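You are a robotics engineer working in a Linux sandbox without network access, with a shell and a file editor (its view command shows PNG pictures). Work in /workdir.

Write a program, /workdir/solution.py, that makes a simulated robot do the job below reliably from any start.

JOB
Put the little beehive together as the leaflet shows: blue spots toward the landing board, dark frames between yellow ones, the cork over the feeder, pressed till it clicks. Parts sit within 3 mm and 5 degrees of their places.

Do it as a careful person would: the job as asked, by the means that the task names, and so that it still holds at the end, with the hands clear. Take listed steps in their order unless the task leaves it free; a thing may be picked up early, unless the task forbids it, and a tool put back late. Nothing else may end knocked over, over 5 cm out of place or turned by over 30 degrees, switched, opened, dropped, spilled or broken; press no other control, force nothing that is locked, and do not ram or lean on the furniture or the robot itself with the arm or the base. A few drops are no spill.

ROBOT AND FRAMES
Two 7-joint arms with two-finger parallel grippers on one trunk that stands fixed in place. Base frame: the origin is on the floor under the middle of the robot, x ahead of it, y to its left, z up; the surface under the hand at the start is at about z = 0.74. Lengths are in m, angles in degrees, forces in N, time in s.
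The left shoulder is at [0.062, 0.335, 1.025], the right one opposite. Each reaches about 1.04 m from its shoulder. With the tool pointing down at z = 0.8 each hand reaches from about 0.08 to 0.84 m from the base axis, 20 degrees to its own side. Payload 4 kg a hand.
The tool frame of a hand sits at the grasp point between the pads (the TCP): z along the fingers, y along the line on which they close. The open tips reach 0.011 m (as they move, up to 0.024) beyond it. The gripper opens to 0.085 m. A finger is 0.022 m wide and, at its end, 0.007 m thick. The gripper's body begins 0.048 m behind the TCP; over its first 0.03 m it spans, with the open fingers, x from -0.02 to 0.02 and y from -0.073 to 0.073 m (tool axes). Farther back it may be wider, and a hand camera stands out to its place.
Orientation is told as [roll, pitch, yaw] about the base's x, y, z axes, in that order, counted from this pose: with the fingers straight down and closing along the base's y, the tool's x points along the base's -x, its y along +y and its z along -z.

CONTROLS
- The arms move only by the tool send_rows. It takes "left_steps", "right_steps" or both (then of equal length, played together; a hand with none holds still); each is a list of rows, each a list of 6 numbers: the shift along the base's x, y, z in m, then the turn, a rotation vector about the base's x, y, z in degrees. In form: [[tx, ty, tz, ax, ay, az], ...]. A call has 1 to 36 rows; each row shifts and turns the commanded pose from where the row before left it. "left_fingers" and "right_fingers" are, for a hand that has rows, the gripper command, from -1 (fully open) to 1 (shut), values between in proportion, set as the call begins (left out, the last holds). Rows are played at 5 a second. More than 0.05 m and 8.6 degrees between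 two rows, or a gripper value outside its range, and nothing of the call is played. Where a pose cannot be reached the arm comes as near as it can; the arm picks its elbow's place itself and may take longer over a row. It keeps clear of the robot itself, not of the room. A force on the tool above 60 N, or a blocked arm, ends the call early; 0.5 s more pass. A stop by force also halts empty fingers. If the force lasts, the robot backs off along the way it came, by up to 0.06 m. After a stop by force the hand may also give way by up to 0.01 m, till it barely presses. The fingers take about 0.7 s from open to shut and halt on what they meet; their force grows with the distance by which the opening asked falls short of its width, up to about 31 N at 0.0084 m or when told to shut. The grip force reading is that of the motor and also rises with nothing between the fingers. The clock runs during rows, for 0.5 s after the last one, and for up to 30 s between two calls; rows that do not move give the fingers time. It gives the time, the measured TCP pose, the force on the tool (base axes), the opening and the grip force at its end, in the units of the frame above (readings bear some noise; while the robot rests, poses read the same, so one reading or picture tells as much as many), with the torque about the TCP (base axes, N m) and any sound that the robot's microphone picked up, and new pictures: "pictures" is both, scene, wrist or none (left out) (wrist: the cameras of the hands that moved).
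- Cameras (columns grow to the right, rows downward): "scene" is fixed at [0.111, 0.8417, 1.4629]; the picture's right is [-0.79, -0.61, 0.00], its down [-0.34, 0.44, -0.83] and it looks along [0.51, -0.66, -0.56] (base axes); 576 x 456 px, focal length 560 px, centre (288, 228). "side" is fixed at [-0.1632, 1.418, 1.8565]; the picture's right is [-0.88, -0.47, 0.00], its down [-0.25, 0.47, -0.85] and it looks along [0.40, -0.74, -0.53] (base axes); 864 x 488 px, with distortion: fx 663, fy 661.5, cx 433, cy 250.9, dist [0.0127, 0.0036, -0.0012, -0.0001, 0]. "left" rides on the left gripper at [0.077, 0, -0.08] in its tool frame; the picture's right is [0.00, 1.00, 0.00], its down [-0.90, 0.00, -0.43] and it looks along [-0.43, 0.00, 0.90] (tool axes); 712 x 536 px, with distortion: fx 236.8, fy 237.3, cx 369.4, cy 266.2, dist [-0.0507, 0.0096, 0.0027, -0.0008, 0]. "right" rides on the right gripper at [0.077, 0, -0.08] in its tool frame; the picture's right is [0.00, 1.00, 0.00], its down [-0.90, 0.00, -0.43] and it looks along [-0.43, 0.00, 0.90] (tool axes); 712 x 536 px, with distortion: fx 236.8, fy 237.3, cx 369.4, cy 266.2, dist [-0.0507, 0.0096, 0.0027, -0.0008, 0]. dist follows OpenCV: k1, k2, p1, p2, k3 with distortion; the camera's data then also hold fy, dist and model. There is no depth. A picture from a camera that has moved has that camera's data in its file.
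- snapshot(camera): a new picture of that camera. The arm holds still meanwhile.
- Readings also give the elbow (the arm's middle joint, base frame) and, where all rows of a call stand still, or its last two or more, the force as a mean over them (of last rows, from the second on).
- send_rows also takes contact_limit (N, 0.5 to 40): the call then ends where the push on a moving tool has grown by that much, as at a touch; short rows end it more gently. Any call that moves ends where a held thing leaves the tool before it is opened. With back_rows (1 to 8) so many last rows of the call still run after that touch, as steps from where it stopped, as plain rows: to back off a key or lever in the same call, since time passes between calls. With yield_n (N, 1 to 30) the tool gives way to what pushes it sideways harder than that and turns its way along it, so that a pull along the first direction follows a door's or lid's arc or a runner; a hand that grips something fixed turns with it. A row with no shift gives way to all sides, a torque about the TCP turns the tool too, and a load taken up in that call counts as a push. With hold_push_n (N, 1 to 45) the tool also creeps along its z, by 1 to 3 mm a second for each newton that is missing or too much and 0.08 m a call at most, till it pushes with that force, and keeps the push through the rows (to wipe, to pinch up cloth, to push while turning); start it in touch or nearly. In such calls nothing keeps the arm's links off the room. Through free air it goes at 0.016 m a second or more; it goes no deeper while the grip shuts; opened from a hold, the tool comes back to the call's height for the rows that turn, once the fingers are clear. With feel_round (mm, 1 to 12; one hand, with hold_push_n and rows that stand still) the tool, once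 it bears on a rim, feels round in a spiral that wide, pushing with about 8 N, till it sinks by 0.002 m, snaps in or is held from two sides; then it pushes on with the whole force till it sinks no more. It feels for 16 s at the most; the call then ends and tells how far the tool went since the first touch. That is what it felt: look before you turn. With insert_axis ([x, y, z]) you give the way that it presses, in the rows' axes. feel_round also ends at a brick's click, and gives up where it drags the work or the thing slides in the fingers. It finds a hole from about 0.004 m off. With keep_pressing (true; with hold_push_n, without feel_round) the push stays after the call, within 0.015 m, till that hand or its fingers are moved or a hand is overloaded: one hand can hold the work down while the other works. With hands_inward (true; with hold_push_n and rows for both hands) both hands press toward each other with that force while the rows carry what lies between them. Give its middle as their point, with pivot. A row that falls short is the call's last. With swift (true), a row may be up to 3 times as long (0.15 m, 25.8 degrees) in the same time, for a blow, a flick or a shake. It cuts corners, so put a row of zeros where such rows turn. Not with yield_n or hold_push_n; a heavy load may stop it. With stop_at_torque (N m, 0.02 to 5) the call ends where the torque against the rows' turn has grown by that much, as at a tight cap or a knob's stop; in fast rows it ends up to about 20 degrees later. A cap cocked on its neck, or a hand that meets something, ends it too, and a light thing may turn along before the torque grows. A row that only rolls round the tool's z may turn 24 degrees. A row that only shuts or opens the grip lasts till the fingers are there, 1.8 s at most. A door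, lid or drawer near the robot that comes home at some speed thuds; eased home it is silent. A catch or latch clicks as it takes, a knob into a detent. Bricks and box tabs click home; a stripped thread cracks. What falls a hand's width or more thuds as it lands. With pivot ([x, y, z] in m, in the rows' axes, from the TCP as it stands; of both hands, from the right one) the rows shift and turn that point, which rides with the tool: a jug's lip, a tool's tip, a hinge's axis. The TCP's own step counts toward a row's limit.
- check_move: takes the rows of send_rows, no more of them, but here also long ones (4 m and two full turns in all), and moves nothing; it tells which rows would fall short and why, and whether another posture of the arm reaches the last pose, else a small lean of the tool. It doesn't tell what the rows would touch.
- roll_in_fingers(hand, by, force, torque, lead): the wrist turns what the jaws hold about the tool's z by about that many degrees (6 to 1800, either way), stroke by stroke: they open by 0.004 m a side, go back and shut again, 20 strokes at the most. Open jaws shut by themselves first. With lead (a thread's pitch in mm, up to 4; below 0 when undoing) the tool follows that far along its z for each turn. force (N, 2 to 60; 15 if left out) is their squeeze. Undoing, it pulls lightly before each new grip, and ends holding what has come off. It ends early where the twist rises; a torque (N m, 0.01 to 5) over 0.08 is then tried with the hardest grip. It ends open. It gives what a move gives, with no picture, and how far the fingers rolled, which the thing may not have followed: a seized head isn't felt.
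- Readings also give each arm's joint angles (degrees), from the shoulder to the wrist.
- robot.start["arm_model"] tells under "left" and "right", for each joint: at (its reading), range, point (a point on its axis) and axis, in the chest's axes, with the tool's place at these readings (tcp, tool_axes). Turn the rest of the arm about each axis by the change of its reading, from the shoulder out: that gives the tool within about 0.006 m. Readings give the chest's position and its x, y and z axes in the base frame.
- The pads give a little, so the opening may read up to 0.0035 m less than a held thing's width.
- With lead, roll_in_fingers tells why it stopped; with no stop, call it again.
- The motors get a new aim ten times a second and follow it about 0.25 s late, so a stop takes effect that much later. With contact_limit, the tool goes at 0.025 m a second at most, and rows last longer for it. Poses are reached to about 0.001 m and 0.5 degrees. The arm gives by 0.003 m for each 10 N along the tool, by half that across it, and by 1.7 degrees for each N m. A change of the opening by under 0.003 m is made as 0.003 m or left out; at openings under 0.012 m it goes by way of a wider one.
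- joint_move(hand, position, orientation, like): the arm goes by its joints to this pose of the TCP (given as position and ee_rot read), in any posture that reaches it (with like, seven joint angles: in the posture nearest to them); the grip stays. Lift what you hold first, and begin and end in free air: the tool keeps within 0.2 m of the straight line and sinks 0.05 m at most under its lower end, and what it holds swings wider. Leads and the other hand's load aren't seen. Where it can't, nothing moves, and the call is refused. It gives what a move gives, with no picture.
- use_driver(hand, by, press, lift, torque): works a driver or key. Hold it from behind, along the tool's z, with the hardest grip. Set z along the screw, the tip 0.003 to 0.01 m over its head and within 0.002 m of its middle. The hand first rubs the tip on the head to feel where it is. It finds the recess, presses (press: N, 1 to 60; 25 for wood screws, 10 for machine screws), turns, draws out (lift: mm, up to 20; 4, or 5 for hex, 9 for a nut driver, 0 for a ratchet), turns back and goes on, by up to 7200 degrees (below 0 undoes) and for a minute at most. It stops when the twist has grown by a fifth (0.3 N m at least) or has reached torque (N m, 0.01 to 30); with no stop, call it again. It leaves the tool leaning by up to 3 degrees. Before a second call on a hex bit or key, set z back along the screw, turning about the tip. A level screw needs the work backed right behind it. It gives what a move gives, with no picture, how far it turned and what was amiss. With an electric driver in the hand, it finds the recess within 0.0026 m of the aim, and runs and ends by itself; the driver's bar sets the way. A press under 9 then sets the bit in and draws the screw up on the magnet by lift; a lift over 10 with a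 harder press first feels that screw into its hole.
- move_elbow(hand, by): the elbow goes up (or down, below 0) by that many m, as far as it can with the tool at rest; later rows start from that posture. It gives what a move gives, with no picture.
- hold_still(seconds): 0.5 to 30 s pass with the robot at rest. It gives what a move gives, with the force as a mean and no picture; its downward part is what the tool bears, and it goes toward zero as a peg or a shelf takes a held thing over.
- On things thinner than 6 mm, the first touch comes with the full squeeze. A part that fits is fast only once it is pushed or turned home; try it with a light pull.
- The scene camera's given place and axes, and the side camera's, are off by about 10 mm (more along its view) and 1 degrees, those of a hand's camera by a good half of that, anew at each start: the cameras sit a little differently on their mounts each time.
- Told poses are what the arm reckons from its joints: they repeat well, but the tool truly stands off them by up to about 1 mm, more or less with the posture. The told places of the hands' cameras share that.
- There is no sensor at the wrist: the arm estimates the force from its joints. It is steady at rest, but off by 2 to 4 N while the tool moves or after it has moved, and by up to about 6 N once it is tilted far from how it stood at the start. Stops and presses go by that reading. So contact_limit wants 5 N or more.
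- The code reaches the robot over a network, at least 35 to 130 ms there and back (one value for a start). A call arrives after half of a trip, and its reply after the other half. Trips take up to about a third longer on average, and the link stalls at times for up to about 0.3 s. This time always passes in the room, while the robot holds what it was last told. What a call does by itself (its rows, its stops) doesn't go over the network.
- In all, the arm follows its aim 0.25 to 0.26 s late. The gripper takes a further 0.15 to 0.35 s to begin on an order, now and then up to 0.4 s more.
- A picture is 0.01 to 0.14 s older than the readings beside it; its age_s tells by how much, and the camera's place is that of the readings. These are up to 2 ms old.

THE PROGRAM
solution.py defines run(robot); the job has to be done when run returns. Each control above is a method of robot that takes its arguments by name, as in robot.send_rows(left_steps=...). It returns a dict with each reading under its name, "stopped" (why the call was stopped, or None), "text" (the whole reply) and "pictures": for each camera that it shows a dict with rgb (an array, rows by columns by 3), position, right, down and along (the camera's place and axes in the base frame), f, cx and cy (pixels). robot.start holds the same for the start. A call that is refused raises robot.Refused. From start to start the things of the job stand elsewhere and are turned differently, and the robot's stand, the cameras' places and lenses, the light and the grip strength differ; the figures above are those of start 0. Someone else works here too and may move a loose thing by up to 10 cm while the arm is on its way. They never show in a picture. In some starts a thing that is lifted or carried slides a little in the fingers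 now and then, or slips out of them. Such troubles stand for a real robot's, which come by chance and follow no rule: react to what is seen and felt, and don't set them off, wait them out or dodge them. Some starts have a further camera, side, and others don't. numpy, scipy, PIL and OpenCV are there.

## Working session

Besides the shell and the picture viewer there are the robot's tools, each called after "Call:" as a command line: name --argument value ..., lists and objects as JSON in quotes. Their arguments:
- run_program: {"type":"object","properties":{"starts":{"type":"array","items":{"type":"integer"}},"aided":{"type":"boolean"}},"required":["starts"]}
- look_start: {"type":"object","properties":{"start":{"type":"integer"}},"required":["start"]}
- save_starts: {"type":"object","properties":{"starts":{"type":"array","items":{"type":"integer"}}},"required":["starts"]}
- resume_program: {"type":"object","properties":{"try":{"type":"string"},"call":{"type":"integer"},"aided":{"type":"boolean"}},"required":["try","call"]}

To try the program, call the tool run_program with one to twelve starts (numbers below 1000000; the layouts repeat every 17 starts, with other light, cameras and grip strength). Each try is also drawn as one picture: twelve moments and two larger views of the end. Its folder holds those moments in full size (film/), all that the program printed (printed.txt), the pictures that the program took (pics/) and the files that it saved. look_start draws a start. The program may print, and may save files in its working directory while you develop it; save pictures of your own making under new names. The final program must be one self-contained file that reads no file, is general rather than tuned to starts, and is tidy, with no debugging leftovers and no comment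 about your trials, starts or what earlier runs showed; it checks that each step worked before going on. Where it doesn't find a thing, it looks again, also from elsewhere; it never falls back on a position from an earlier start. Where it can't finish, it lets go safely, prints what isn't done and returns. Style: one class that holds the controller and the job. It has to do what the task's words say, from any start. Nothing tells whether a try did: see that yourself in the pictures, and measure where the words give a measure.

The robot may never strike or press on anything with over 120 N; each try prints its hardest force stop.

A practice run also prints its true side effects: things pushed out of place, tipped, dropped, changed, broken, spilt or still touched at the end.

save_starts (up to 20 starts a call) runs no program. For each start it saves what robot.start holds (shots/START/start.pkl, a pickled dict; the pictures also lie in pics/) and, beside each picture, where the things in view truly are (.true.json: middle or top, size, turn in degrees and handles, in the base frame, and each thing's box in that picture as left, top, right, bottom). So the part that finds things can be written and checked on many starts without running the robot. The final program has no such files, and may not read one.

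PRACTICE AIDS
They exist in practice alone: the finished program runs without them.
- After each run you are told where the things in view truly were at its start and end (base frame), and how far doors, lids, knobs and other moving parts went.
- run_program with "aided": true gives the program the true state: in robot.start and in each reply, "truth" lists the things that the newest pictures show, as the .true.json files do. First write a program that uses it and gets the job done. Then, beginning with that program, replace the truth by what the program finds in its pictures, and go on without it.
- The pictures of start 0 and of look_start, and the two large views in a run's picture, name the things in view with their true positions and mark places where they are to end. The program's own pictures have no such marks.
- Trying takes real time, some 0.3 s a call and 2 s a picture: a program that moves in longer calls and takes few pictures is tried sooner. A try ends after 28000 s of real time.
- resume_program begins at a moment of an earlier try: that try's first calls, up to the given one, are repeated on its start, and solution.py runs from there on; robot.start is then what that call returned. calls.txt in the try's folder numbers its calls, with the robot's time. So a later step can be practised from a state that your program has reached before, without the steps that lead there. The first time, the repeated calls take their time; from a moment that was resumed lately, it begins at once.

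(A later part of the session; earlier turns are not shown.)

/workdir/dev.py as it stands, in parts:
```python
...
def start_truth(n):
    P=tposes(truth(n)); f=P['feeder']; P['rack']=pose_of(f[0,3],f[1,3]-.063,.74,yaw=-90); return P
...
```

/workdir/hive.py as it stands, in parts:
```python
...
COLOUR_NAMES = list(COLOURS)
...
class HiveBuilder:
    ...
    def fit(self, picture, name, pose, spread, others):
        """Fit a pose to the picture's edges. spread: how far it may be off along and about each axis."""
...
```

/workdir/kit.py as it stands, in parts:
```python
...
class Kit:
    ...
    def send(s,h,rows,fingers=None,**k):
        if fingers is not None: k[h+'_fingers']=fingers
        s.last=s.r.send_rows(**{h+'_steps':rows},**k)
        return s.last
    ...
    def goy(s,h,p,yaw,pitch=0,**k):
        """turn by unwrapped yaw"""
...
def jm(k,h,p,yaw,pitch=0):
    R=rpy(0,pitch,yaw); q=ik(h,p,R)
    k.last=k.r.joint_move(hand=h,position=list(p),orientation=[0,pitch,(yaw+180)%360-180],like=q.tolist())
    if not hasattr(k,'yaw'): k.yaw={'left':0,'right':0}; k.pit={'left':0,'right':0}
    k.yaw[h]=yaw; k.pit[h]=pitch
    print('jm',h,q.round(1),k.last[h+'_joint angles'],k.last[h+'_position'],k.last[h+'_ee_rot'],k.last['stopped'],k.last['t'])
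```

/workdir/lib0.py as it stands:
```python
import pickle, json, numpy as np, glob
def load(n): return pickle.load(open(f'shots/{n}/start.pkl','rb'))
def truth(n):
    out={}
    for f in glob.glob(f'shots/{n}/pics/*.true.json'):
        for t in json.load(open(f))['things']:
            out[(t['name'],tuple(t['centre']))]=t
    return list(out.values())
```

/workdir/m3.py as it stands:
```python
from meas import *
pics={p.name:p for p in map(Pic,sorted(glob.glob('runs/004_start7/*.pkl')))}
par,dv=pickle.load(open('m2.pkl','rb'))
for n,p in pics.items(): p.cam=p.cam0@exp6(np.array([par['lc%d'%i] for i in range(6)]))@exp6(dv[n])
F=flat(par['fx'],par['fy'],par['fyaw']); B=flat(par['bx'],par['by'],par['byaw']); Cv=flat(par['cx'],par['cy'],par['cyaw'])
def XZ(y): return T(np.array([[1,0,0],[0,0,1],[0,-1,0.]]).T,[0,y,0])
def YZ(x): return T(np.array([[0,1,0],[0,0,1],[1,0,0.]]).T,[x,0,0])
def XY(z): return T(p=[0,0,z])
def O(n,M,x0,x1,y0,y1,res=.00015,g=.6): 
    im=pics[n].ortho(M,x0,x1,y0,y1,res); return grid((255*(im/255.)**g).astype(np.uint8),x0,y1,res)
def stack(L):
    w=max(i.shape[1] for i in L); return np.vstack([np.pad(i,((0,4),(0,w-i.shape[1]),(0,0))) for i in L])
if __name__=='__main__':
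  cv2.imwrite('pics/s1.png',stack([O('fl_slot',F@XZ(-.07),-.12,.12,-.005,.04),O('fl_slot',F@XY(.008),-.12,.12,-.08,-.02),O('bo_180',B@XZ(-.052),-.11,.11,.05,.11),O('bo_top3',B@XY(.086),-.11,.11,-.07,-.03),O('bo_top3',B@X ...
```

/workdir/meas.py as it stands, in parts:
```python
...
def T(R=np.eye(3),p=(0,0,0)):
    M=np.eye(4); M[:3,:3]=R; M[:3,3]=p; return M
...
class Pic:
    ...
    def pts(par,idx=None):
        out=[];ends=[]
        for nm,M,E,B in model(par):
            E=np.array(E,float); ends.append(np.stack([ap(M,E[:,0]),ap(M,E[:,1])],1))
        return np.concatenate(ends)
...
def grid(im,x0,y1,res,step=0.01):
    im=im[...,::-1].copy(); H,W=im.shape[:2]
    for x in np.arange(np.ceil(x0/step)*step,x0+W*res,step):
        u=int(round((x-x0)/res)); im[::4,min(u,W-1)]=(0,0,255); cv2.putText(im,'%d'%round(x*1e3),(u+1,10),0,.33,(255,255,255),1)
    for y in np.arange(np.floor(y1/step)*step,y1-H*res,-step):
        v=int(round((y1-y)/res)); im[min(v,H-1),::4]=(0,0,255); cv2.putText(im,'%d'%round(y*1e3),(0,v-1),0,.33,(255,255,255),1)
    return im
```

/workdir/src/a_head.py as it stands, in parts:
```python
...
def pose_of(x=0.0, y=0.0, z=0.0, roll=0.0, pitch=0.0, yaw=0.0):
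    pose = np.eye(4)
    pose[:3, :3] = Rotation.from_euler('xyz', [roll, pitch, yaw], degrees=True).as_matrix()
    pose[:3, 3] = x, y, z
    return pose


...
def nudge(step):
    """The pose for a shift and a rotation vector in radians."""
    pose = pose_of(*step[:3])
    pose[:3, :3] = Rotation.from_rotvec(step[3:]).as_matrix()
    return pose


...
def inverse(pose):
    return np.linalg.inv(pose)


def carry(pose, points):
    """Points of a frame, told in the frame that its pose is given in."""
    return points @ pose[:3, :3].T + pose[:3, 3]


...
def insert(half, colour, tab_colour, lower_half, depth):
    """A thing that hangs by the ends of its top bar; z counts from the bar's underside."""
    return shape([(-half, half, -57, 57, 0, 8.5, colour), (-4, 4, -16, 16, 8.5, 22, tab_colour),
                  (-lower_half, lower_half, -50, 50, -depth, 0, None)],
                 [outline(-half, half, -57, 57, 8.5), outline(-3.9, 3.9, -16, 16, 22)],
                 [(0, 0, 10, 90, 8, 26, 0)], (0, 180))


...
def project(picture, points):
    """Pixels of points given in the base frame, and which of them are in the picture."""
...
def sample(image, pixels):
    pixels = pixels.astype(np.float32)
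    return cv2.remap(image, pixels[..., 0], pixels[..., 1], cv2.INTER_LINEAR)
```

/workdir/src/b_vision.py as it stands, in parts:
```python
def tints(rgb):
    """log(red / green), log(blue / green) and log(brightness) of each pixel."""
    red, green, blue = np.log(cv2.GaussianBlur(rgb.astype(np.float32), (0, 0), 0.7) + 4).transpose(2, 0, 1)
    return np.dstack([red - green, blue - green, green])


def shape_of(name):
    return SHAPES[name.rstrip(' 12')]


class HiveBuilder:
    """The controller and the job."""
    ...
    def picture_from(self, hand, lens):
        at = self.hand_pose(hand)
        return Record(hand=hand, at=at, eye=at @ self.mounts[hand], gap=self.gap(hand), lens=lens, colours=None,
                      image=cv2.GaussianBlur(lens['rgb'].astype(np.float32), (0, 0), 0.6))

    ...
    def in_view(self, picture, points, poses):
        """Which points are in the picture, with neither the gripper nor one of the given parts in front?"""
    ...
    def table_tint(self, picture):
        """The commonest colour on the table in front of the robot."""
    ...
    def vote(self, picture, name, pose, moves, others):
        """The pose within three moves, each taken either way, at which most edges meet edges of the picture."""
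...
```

```bash
cd /workdir; python3 - <<'E'
from m3 import *
print(list(pics))
L=[]
for n in pics:
    if n.startswith('bo'):
        c=np.linalg.inv(B)@pics[n].cam; print(n,c[:3,3])
        x,y=c[:2,3]
        if abs(y)>.12: L.append(O(n,B@XZ(.064*np.sign(y)),-.11,.11,0,.11,res=.0004))
        if abs(x)>.16: L.append(O(n,B@YZ(.105*np.sign(x)),-.11,.11,0,.11,res=.0004))
while len(L)%2: L.append(L[0]*0)
cv2.imwrite('pics/s1.png',np.hstack([stack(L[::2]),stack(L[1::2])]))
E
cat > t_col2.py <<'E'
from dev import *
par=pickle.load(open('m5.pkl','rb'))[0]
def pic_from(b,f):
    d=pickle.load(open(f,'rb')); h=d['hand']
    b.reading={**b.reading,h+'_position':d['tcp'],h+'_ee_rot':d['rot'],h+'_finger_gap':d['gap']}
    p=b.picture_from(h,d); p.name=os.path.basename(f)[:-4]; return p
def setup():
    b=HiveBuilder(Record(start=load(7)))
    al=np.array([.43,0,-.9028]); al/=np.linalg.norm(al); M=pose_of(-.077,0,.0797); M[:3,:3]=np.array([[0,1,0],np.cross(al,[0,1,0]),al]).T
    b.mounts['left']=M@nudge(np.array([par['lc%d'%i] for i in range(6)]))
    return b
if __name__=='__main__':
  b=setup(); P=start_truth(7); per={}
  mv=np.array([[.004,0,0,0,0,0],[0,.004,0,0,0,0],[0,0,0,0,0,.02]]); sp=np.array([.01,.01,.001,.003,.003,.1])
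  for f in sorted(glob.glob('runs/004_start7/*.pkl')):
    pic=pic_from(b,f); tt=tints(pic.lens['rgb'])-b.table_tints['left']; line=[]
    for k,p in P.items():
        p=b.vote(pic,k,p,mv,P); r=b.fit(pic,k,p,sp,P)
        if r is None or r.seen<.4: continue
        line.append('%s %.2f'%(k[:5],r.edges))
        if r.edges<.6: continue
        m=shape_of(k); pts=carry(r.pose,m.spots); v=b.in_view(pic,pts,{**P,k:r.pose})
        if not v.any(): continue
        f=sample(tt,project(pic,pts[v])[0][None])[0]
        for c in set(m.colours[v]): per.setdefault((COLOUR_NAMES[c],k.rstrip(' 12')),[]).append(np.median(f[m.colours[v]==c],0))
    try: d=(b.table_tint(pic)-b.table_tints['left']).round(2)
    except Exception: d=None
    print(pic.name,d,' '.join(line))
  for k in sorted(per): a=np.array(per[k],float); print(k,len(a),np.percentile(a,[3,50,97],axis=0).T.round(2).tolist())
E
python3 t_col2.py
```

```text
['bo_0', 'bo_180', 'bo_270', 'bo_90', 'bo_top', 'bo_top2', 'bo_top3', 'ck_0', 'ck_270', 'co_270', 'co_top', 'fl_180', 'fl_270', 'fl_90', 'fl_slot', 'fl_slot2', 'fl_top', 'ra_0', 'ra_180', 'ra_270', 'ra_90', 'ra_top', 'ro_0', 'ro_270', 'ro_90', 'ro_top', 'sl_180', 'sl_90', 'sl_top']
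bo_0 [ 0.0214 -0.085   0.2443]
bo_180 [0.0038 0.0933 0.2271]
bo_270 [-0.2521  0.004   0.1939]
bo_90 [ 0.1051 -0.0046  0.2446]
bo_top [-0.0011 -0.0051  0.2567]
bo_top2 [0.0028 0.0042 0.2568]
bo_top3 [ 0.0046 -0.002   0.257 ]
bo_0 [-0.   -0.01  0.02] roof 0.90 body 0.97 floor 0.95
bo_180 [ 0.01 -0.    0.06] body 0.91 slide 0.98
bo_270 [ 0.01  0.04 -0.01] body 0.90 floor 0.83 honey 0.79 feede 0.68 cover 0.70 brood 0.65 exclu 0.78 honey 0.72 brood 0.75 rack 0.59
bo_90 [0.05 0.15 0.09] roof 0.90 body 0.95
bo_top [0.06 0.14 0.07] roof 0.94 body 0.96
bo_top2 [ 0.06  0.11 -0.01] roof 0.93 body 0.87
bo_top3 [ 0.01 -0.    0.1 ] body 0.99 slide 0.99
ck_0 [-0.    0.02 -0.03] cover 0.91 cork 0.69
ck_270 [ 0.    0.02 -0.01] brood 0.75 cork 0.77
co_270 [ 0.    0.02 -0.13] feede 0.69 cover 0.90 brood 0.90 exclu 0.87 cork 0.79
co_top [-0.    0.01 -0.03] cover 0.83 cork 0.60
fl_180 [-0.   -0.01 -0.1 ] floor 0.98 cover 0.80
fl_270 [ 0.    0.01 -0.08] floor 0.90 slide 0.98 cover 0.86
fl_90 [-0.   -0.01 -0.2 ] floor 0.99 slide 0.98
fl_slot [0.01 0.02 0.03] floor 0.90 cover 0.90
fl_slot2 [ 0.    0.01 -0.06] floor 0.94 cover 0.94
fl_top [ 0. -0.  0.] floor 0.98
ra_0 [0.   0.01 0.01] floor 0.98 slide 1.00 honey 0.95 feede 0.83 cover 1.00 brood 0.84 exclu 0.91 honey 0.90 brood 0.95 rack 0.93
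ra_180 [ 0.   -0.   -0.01] slide 0.88 honey 0.88 feede 0.88 brood 0.76 exclu 0.96 honey 0.89 brood 0.88 cork 0.83 rack 0.79
ra_270 [ 0.    0.01 -0.03] honey 0.99 feede 0.89 cover 0.98 brood 0.82 exclu 0.92 honey 0.97 brood 0.73 cork 0.94 rack 0.84
ra_90 [ 0.    0.01 -0.04] slide 0.95 honey 0.99 feede 0.88 cover 0.98 brood 0.87 exclu 0.89 honey 1.00 brood 0.79 rack 0.93
ra_top [ 0.    0.01 -0.02] slide 0.89 honey 0.96 feede 0.84 cover 0.97 brood 0.86 exclu 0.82 honey 0.94 brood 0.75 cork 0.94 rack 0.84
ro_0 [ 0.06  0.09 -0.12] roof 0.91
ro_270 [ 0.01  0.02 -0.13] roof 0.91 body 0.88 floor 0.87 honey 0.64 feede 0.77 cover 0.94 brood 0.81 exclu 0.48 honey 0.68 brood 0.90 cork 0.52 rack 0.64
ro_90 [0.06 0.13 0.15] roof 0.99
ro_top [0.04 0.14 0.09] roof 1.00
sl_180 [0.06 0.13 0.06] slide 0.98 honey 0.80
sl_90 [0.06 0.12 0.17] floor 0.94 slide 0.99
sl_top [0.06 0.13 0.14] slide 0.94
('brown', 'brood frame') 16 [[0.1, 0.32, 0.33], [-0.02, 0.0, 0.07], [-1.27, -1.0, -0.34]]
('brown', 'cover') 13 [[0.12, 0.25, 0.44], [-0.18, 0.06, 0.13], [-0.97, -0.48, 0.01]]
('brown', 'roof') 8 [[0.19, 0.23, 0.37], [-0.06, 0.09, 0.1], [-0.68, -0.25, -0.18]]
('brown', 'slide') 11 [[0.22, 0.32, 0.47], [-0.26, -0.0, 0.05], [-1.13, -0.65, -0.53]]
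('dark', 'cover') 9 [[0.12, 0.27, 0.35], [-0.21, 0.0, 0.21], [-2.52, -2.17, -0.55]]
('dark', 'floor') 11 [[0.03, 0.03, 0.04], [0.18, 0.18, 0.18], [-0.77, -0.55, -0.43]]
('green', 'feeder') 8 [[-0.6, -0.56, 0.02], [-0.27, -0.24, -0.13], [-0.82, -0.67, -0.43]]
('metal', 'excluder') 7 [[0.04, 0.09, 0.17], [0.01, 0.11, 0.15], [-0.32, -0.21, 0.27]]
('metal', 'roof') 8 [[0.05, 0.05, 0.09], [0.1, 0.15, 0.15], [-0.14, 0.14, 0.29]]
('metal', 'slide') 11 [[0.06, 0.06, 0.07], [0.13, 0.13, 0.13], [0.07, 0.2, 0.34]]
('wood', 'brood frame') 16 [[0.1, 0.25, 0.32], [-0.23, -0.13, 0.06], [-0.53, -0.15, -0.05]]
('wood', 'cork') 7 [[0.26, 0.28, 0.32], [-0.25, -0.19, -0.15], [-0.38, -0.21, -0.15]]
('wood', 'cover') 13 [[0.21, 0.23, 0.25], [-0.14, -0.11, -0.07], [-0.19, -0.07, -0.01]]
('wood', 'floor') 11 [[0.2, 0.22, 0.24], [-0.13, -0.1, -0.06], [-0.17, -0.09, 0.02]]
('wood', 'honey frame') 15 [[0.1, 0.24, 0.27], [-0.18, -0.12, -0.0], [-0.64, -0.13, -0.05]]
('wood', 'rack') 6 [[0.21, 0.29, 0.33], [-0.17, -0.09, 0.0], [-0.3, -0.22, -0.13]]
('wood', 'slide') 11 [[0.22, 0.24, 0.27], [-0.19, -0.13, -0.09], [-0.22, -0.08, 0.06]]
('yellow', 'body') 8 [[0.19, 0.19, 0.2], [-0.3, -0.25, -0.21], [0.09, 0.2, 0.29]]
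('yellow', 'floor') 11 [[0.18, 0.2, 0.21], [-0.33, -0.25, -0.18], [0.03, 0.14, 0.21]]
('yellow', 'honey frame') 15 [[0.18, 0.28, 0.31], [-0.66, -0.54, -0.08], [-0.44, -0.03, 0.06]]
```

View /workdir/pics/s1.png

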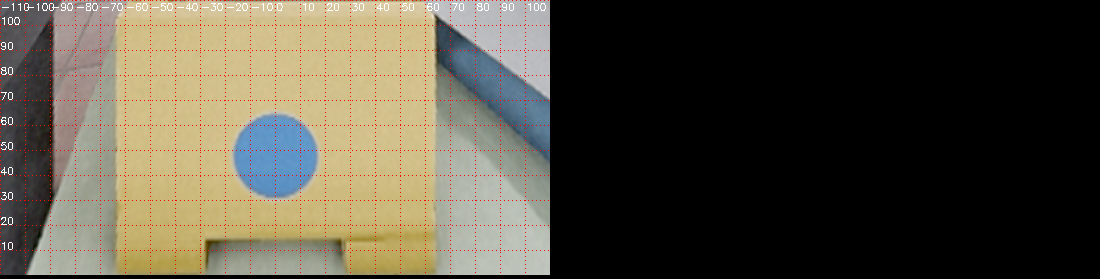

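```bash
cd /workdir; cat > t3.py <<'E'
from dev import *
from meas import grid as gr
mv=np.array([[.012,0,0,0,0,0],[0,.012,0,0,0,0],[0,0,0,0,0,.03]])
sp=np.array([.01,.01,.005,.01,.01,.1]); L=[]
for n,h in((8,'left'),(13,'left'),(11,'left'),(16,'right'),(11,'right'),(14,'left')):
    s=load(n); b=HiveBuilder(Record(start=s)); P=start_truth(n)
    pic=b.picture_from(h,s['pictures'][h]); p=b.vote(pic,'body',P['body'],mv,{}); r=b.fit(pic,'body',p,sp,{}); p=r.pose
    c=carry(inverse(p),pic.eye[:3,3]); print(n,c,r.edges)
    g=grid(np.arange(.11,0,-.0004),np.arange(-.11,.11,.0004)); 
    pts=np.c_[g[:,1],np.full(len(g),.064*np.sign(c[1])),g[:,0]] if abs(c[1])>.1 else np.c_[np.full(len(g),.105*np.sign(c[0])),g[:,1],g[:,0]]
    uv=project(pic,carry(p,pts))[0].reshape(275,-1,2)
    im=sample(pic.lens['rgb'],uv); L.append(gr(im,-.11,.11,.0004))
    t=sample(tints(pic.lens['rgb'])-b.table_tints[h],uv).reshape(-1,3); t=t[(t[:,1]>.25)&(t[:,0]<0)]
    if len(t): print(np.percentile(t,[20,50,80],axis=0).T)
cv2.imwrite('pics/s1.png',np.hstack([np.vstack(L[::2]),np.vstack(L[1::2])]))
E
python3 t3.py
```

```text
8 [-0.1505 -0.2848  0.377 ] 0.9899835400859127
[[-1.1717 -0.8391 -0.41  ]
 [ 0.4225  0.5846  0.6377]
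 [-0.8246 -0.6809 -0.6043]]
13 [-0.135  -0.2396  0.3271] 0.6831101714822645
[[-1.3862 -1.2547 -0.6002]
 [ 0.4935  0.6815  0.6956]
 [-1.5982 -1.5743 -1.5463]]
11 [-0.1693  0.0539  0.3679] 0.5631956121386821
[[-0.442  -0.3998 -0.2849]
 [ 0.3196  0.3745  0.3953]
 [-1.0313 -0.8207 -0.7241]]Traceback (most recent call last):
  File "/workdir/t3.py", line 7, in <module>
    pic=b.picture_from(h,s['pictures'][h]); p=b.vote(pic,'body',P['body'],mv,{}); r=b.fit(pic,'body',p,sp,{}); p=r.pose
                                                                                                                 ^^^^^^
AttributeError: 'NoneType' object has no attribute 'pose'
```

View /workdir/pics/s1.png

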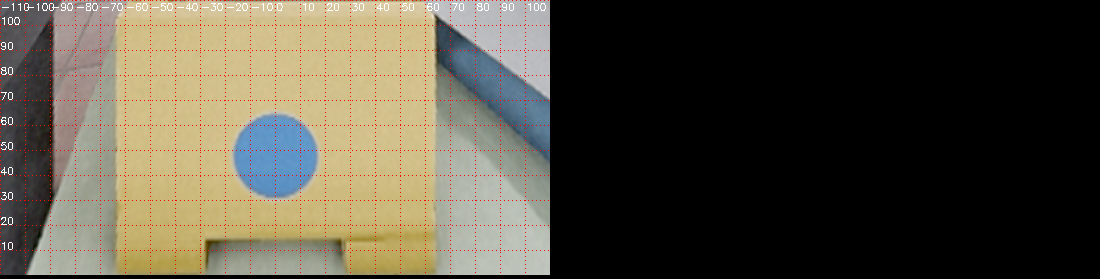

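```bash
cd /workdir; sed -i "s/,(16,'right'),(11,'right'),(14,'left'))/,(14,'left'))/" t3.py; python3 t3.py >/dev/null
```

```text
(no output)
```

View /workdir/pics/s1.png

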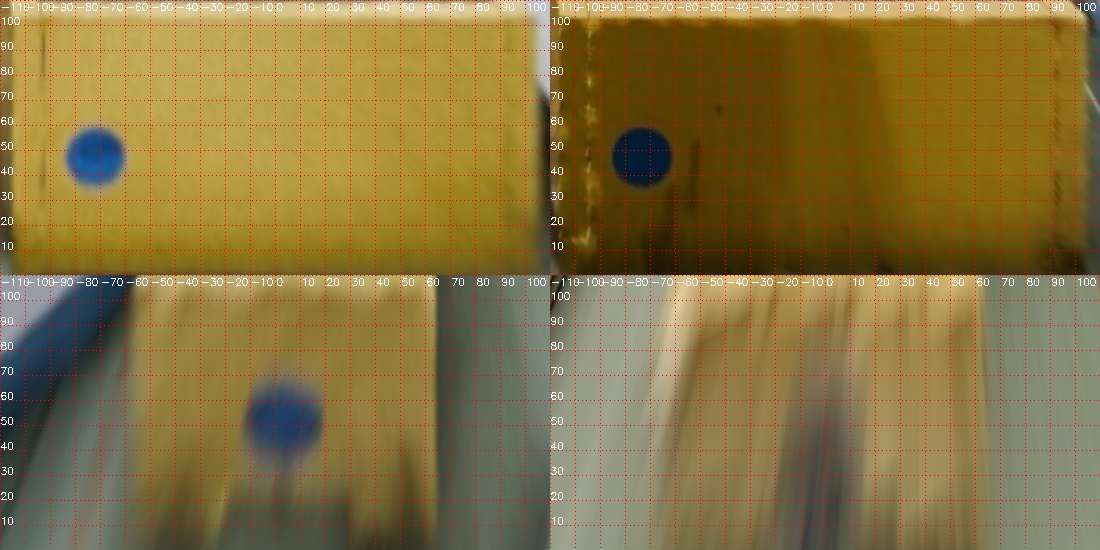

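```bash
cd /workdir; cat > solution.py <<'E'
import sys; sys.path.insert(0,'/workdir')
from kit import *
Z=[[0.]*6]
def run(robot):
    k=Kit(robot); h='left'
    def fl():
        r=robot.snapshot(camera='scene'); t=[t for t in r['truth'] if t['name']=='hive floor'][0]
        a=np.radians(t['yaw']); return np.array([t['centre'][0]+.0185*np.cos(a),t['centre'][1]+.0185*np.sin(a),t['yaw']])
    jm(k,'right',[0.3,-0.55,1.1],-200)
    jm(k,h,[0.5,0.2,1.05],180)
    f=fl()
    for N,r,per,turn,fing in [(10,0,8,30,1),(10,.008,8,-30,1),(10,.014,8,30,1),(20,.014,8,-30,1),(6,.014,8,30,1),(10,.014,12,-30,1),(10,.014,8,30,.3),(10,.014,8,-30,-.3),(10,0,8,30,-.3),(10,0,8,-30,-1)]:
        k.goy(h,[f[0],f[1],0.81],f[2]+270-turn/2,left_fingers=fing)
        k.goy(h,[f[0],f[1],0.77],f[2]+270-turn/2,contact_limit=6)
        n=32; t=np.arange(n+1); a=2*np.pi*t/per; env=np.minimum(1,np.minimum(t,n-t)/3)
        P=np.c_[r*env*np.cos(a),r*env*np.sin(a)]; D=np.diff(P,axis=0)
        p0=np.r_[k.last['left_position'][:2],k.last['left_ee_rot'][2]]; t0=k.last['t']
        k.send(h,Z*3+[[d[0],d[1],0,0,0,turn/n] for d in D.tolist()],hold_push_n=N)
        g=fl(); p1=np.r_[k.last['left_position'][:2],k.last['left_ee_rot'][2]]
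        print('RES',N,r,per,turn,fing,'hand',((p1-p0)*[1e3,1e3,1]).round(0),'floor',((g-f)*[1e3,1e3,1]).round(0),k.last['left_position'][2],k.last['left_force'],k.last['left_torque'],k.last['left_finger_gap'],k.last['stopped'],round(k.last['t']-t0,1)); f=g
        k.send(h,[[0,0,0.01,0,0,0]]*3); k.yaw[h]=k.last['left_ee_rot'][2]%360
E
```

```text
(no output)
```

Call:
run_program --starts '[1]' --aided true

```text
start 1: the program ran to its end; ended at 137 s after 53 calls; force stops 0; side effects: none; picture: runs/009_start1/film.png
truly, at the start (base frame, m): hive floor middle [0.597, 0.245, 0.756], turned -88.0 degrees; floor slide middle [0.376, 0.237, 0.752], turned -83.0 degrees; hive body middle [0.387, 0.495, 0.791], turned 123.0 degrees; honey frame middle [0.37, 0.033, 0.793], turned -90.0 degrees; brood frame middle [0.37, -0.052, 0.793], turned -90.0 degrees; brood frame middle [0.37, -0.177, 0.793], turned -90.0 degrees; honey frame middle [0.37, -0.135, 0.793], turned -90.0 degrees; queen excluder middle [0.37, -0.093, 0.794], turned -90.0 degrees; hive feeder middle [0.37, -0.009, 0.794], turned -90.0 degrees; inner cover middle [0.597, -0.026, 0.755], turned -66.0 degrees; hive roof middle [0.618, 0.546, 0.778], turned 102.0 degrees; feed cork middle [0.546, -0.199, 0.752], turned -64.0 degrees
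truly, at the end (base frame, m): hive floor middle [0.632, 0.204, 0.756], turned -147.0 degrees; floor slide middle [0.376, 0.237, 0.752], turned -83.0 degrees; hive body middle [0.387, 0.495, 0.791], turned 123.0 degrees; honey frame middle [0.37, 0.033, 0.793], turned -90.0 degrees; brood frame middle [0.37, -0.052, 0.793], turned -90.0 degrees; brood frame middle [0.37, -0.177, 0.793], turned -90.0 degrees; honey frame middle [0.37, -0.135, 0.793], turned -90.0 degrees; queen excluder middle [0.37, -0.093, 0.794], turned -90.0 degrees; hive feeder middle [0.37, -0.009, 0.794], turned -90.0 degrees; inner cover middle [0.601, -0.061, 0.755], turned -73.0 degrees; hive roof middle [0.618, 0.546, 0.778], turned 102.0 degrees; feed cork middle [0.546, -0.199, 0.752], turned -64.0 degrees; leaflet middle [0.848, 0.463, 0.873], turned -88.0 degrees
and): the force on the tool changed by as much as was asked; the commanded pose now lies on the row's line, as far along as the tool got F [-0.9, -0.5, -0.7] J [11.3, 49.2, -3.4, 79.1, 3.4, 51.9, 1.7] t 78.9
RES 10 0.014 12 -30 1 hand [  3.  -1. -30.] floor [  2.  -3. -26.] 0.7961 [0.4, 0.0, 10.5] [-0.16, 0.23, -0.01] 0.0 None 7.6
go left [0.6113 0.1982 0.81  ] 107.0 0 err 0.9mm 0.6deg None F [0.1, 0.8, -0.4] J [4.2, 49.7, -17.5, 77.9, 16.8, 55.0, 47.2] t 89.5
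go left [0.6113 0.1982 0.77  ] 107.0 0 err 25.8mm 0.3deg stopped in row 1 (left hand): the force on the tool changed by as much as was asked; the commanded pose now lies on the row's line, as far along as the tool got F [-0.8, 2.0, 0.6] J [4.0, 50.9, -17.5, 78.5, 17.0, 53.1, 47.6] t 91.2
RES 10 0.014 8 30 0.3 hand [ 2. -2. 30.] floor [-2. -4. 26.] 0.7956 [-0.8, -1.2, 9.1] [-0.24, 0.23, -0.31] 0.0304 None 7.6
go left [0.6092 0.1943 0.81  ] 163.0 0 err 0.7mm 0.2deg None F [0.0, -0.9, -0.3] J [12.0, 48.3, -3.3, 78.0, 3.0, 54.0, 1.0] t 101.8
go left [0.6092 0.1943 0.77  ] 163.0 0 err 21.9mm 0.2deg stopped in row 1 (left hand): the force on the tool changed by as much as was asked; the commanded pose now lies on the row's line, as far along as the tool got F [0.9, 1.1, 0.2] J [12.0, 49.7, -3.2, 78.9, 3.1, 51.7, 1.0] t 103.5
RES 10 0.014 8 -30 -0.3 hand [  3.  -2. -30.] floor [  7.  -0. -25.] 0.7922 [0.0, -2.0, 8.0] [0.01, -0.1, 0.11] 0.0556 None 8.1
go left [0.6165 0.1939 0.81  ] 108.0 0 err 0.7mm 0.3deg None F [0.1, 1.0, -2.1] J [4.7, 50.7, -17.3, 75.6, 16.2, 56.4, 46.9] t 114.7
go left [0.6165 0.1939 0.77  ] 108.0 0 err 22.2mm 0.3deg stopped in row 1 (left hand): the force on the tool changed by as much as was asked; the commanded pose now lies on the row's line, as far along as the tool got F [-1.3, 0.1, -0.2] J [4.8, 52.0, -16.9, 76.5, 16.6, 54.2, 46.5] t 116.4
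RES 10 0 8 30 -0.3 hand [ 2. -1. 29.] floor [0. 0. 0.] 0.792 [0.8, -1.2, 9.0] [0.05, 0.07, -0.27] 0.0556 None 7.5
go left [0.6165 0.1939 0.81  ] 138.0 0 err 0.9mm 0.2deg None F [-1.0, -1.5, 0.4] J [8.3, 49.4, -9.7, 76.4, 8.8, 55.0, 22.2] t 126.4
go left [0.6165 0.1939 0.77  ] 138.0 0 err 13.2mm 0.1deg stopped in row 2 (left hand): the force on the tool changed by as much as was asked; the commanded pose now lies on the row's line, as far along as the tool got F [0.2, -0.3, 0.5] J [8.7, 51.6, -9.2, 77.6, 9.3, 51.4, 21.8] t 128.6
RES 10 0 8 -30 -1 hand [  2.  -2. -30.] floor [0. 0. 0.] 0.7815 [-3.2, -0.8, 11.2] [-0.19, 0.04, 0.3] 0.0871 None 7.5
```

```bash
cd /workdir; grep RES runs/009*/printed.txt | cut -c1-260
```

```text
RES 10 0 8 30 1 hand [   2.    2. -330.] floor [0. 0. 0.] 0.7962 [-3.7, 3.9, 10.1] [-0.08, -0.19, -0.21] 0.0 None 7.6
RES 10 0.008 8 -30 1 hand [  2.  -6. 330.] floor [  3.  -8. -26.] 0.7959 [0.3, -4.3, 7.8] [-0.39, 0.23, -0.01] 0.0 None 7.6
RES 10 0.014 8 30 1 hand [ 2. -1. 30.] floor [ 2. -3. 11.] 0.7962 [1.9, 1.4, 5.5] [-0.21, -0.01, -0.27] 0.0 None 7.6
RES 20 0.014 8 -30 1 hand [  3.  -4. 330.] floor [  2.  -6. -30.] 0.796 [0.1, -4.7, 18.9] [0.05, 0.37, 0.07] 0.0 None 7.7
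RES 6 0.014 8 30 1 hand [ 2. -3. 29.] floor [ 5. -8. 11.] 0.7962 [-0.1, -1.2, 4.0] [-0.2, -0.16, -0.08] 0.0 None 7.6
RES 10 0.014 12 -30 1 hand [  3.  -1. -30.] floor [  2.  -3. -26.] 0.7961 [0.4, 0.0, 10.5] [-0.16, 0.23, -0.01] 0.0 None 7.6
RES 10 0.014 8 30 0.3 hand [ 2. -2. 30.] floor [-2. -4. 26.] 0.7956 [-0.8, -1.2, 9.1] [-0.24, 0.23, -0.31] 0.0304 None 7.6
RES 10 0.014 8 -30 -0.3 hand [  3.  -2. -30.] floor [  7.  -0. -25.] 0.7922 [0.0, -2.0, 8.0] [0.01, -0.1, 0.11] 0.0556 None 8.1
RES 10 0 8 30 -0.3 hand [ 2. -1. 29.] floor [0. 0. 0.] 0.792 [0.8, -1.2, 9.0] [0.05, 0.07, -0.27] 0.0556 None 7.5
RES 10 0 8 -30 -1 hand [  2.  -2. -30.] floor [0. 0. 0.] 0.7815 [-3.2, -0.8, 11.2] [-0.19, 0.04, 0.3] 0.0871 None 7.5
```

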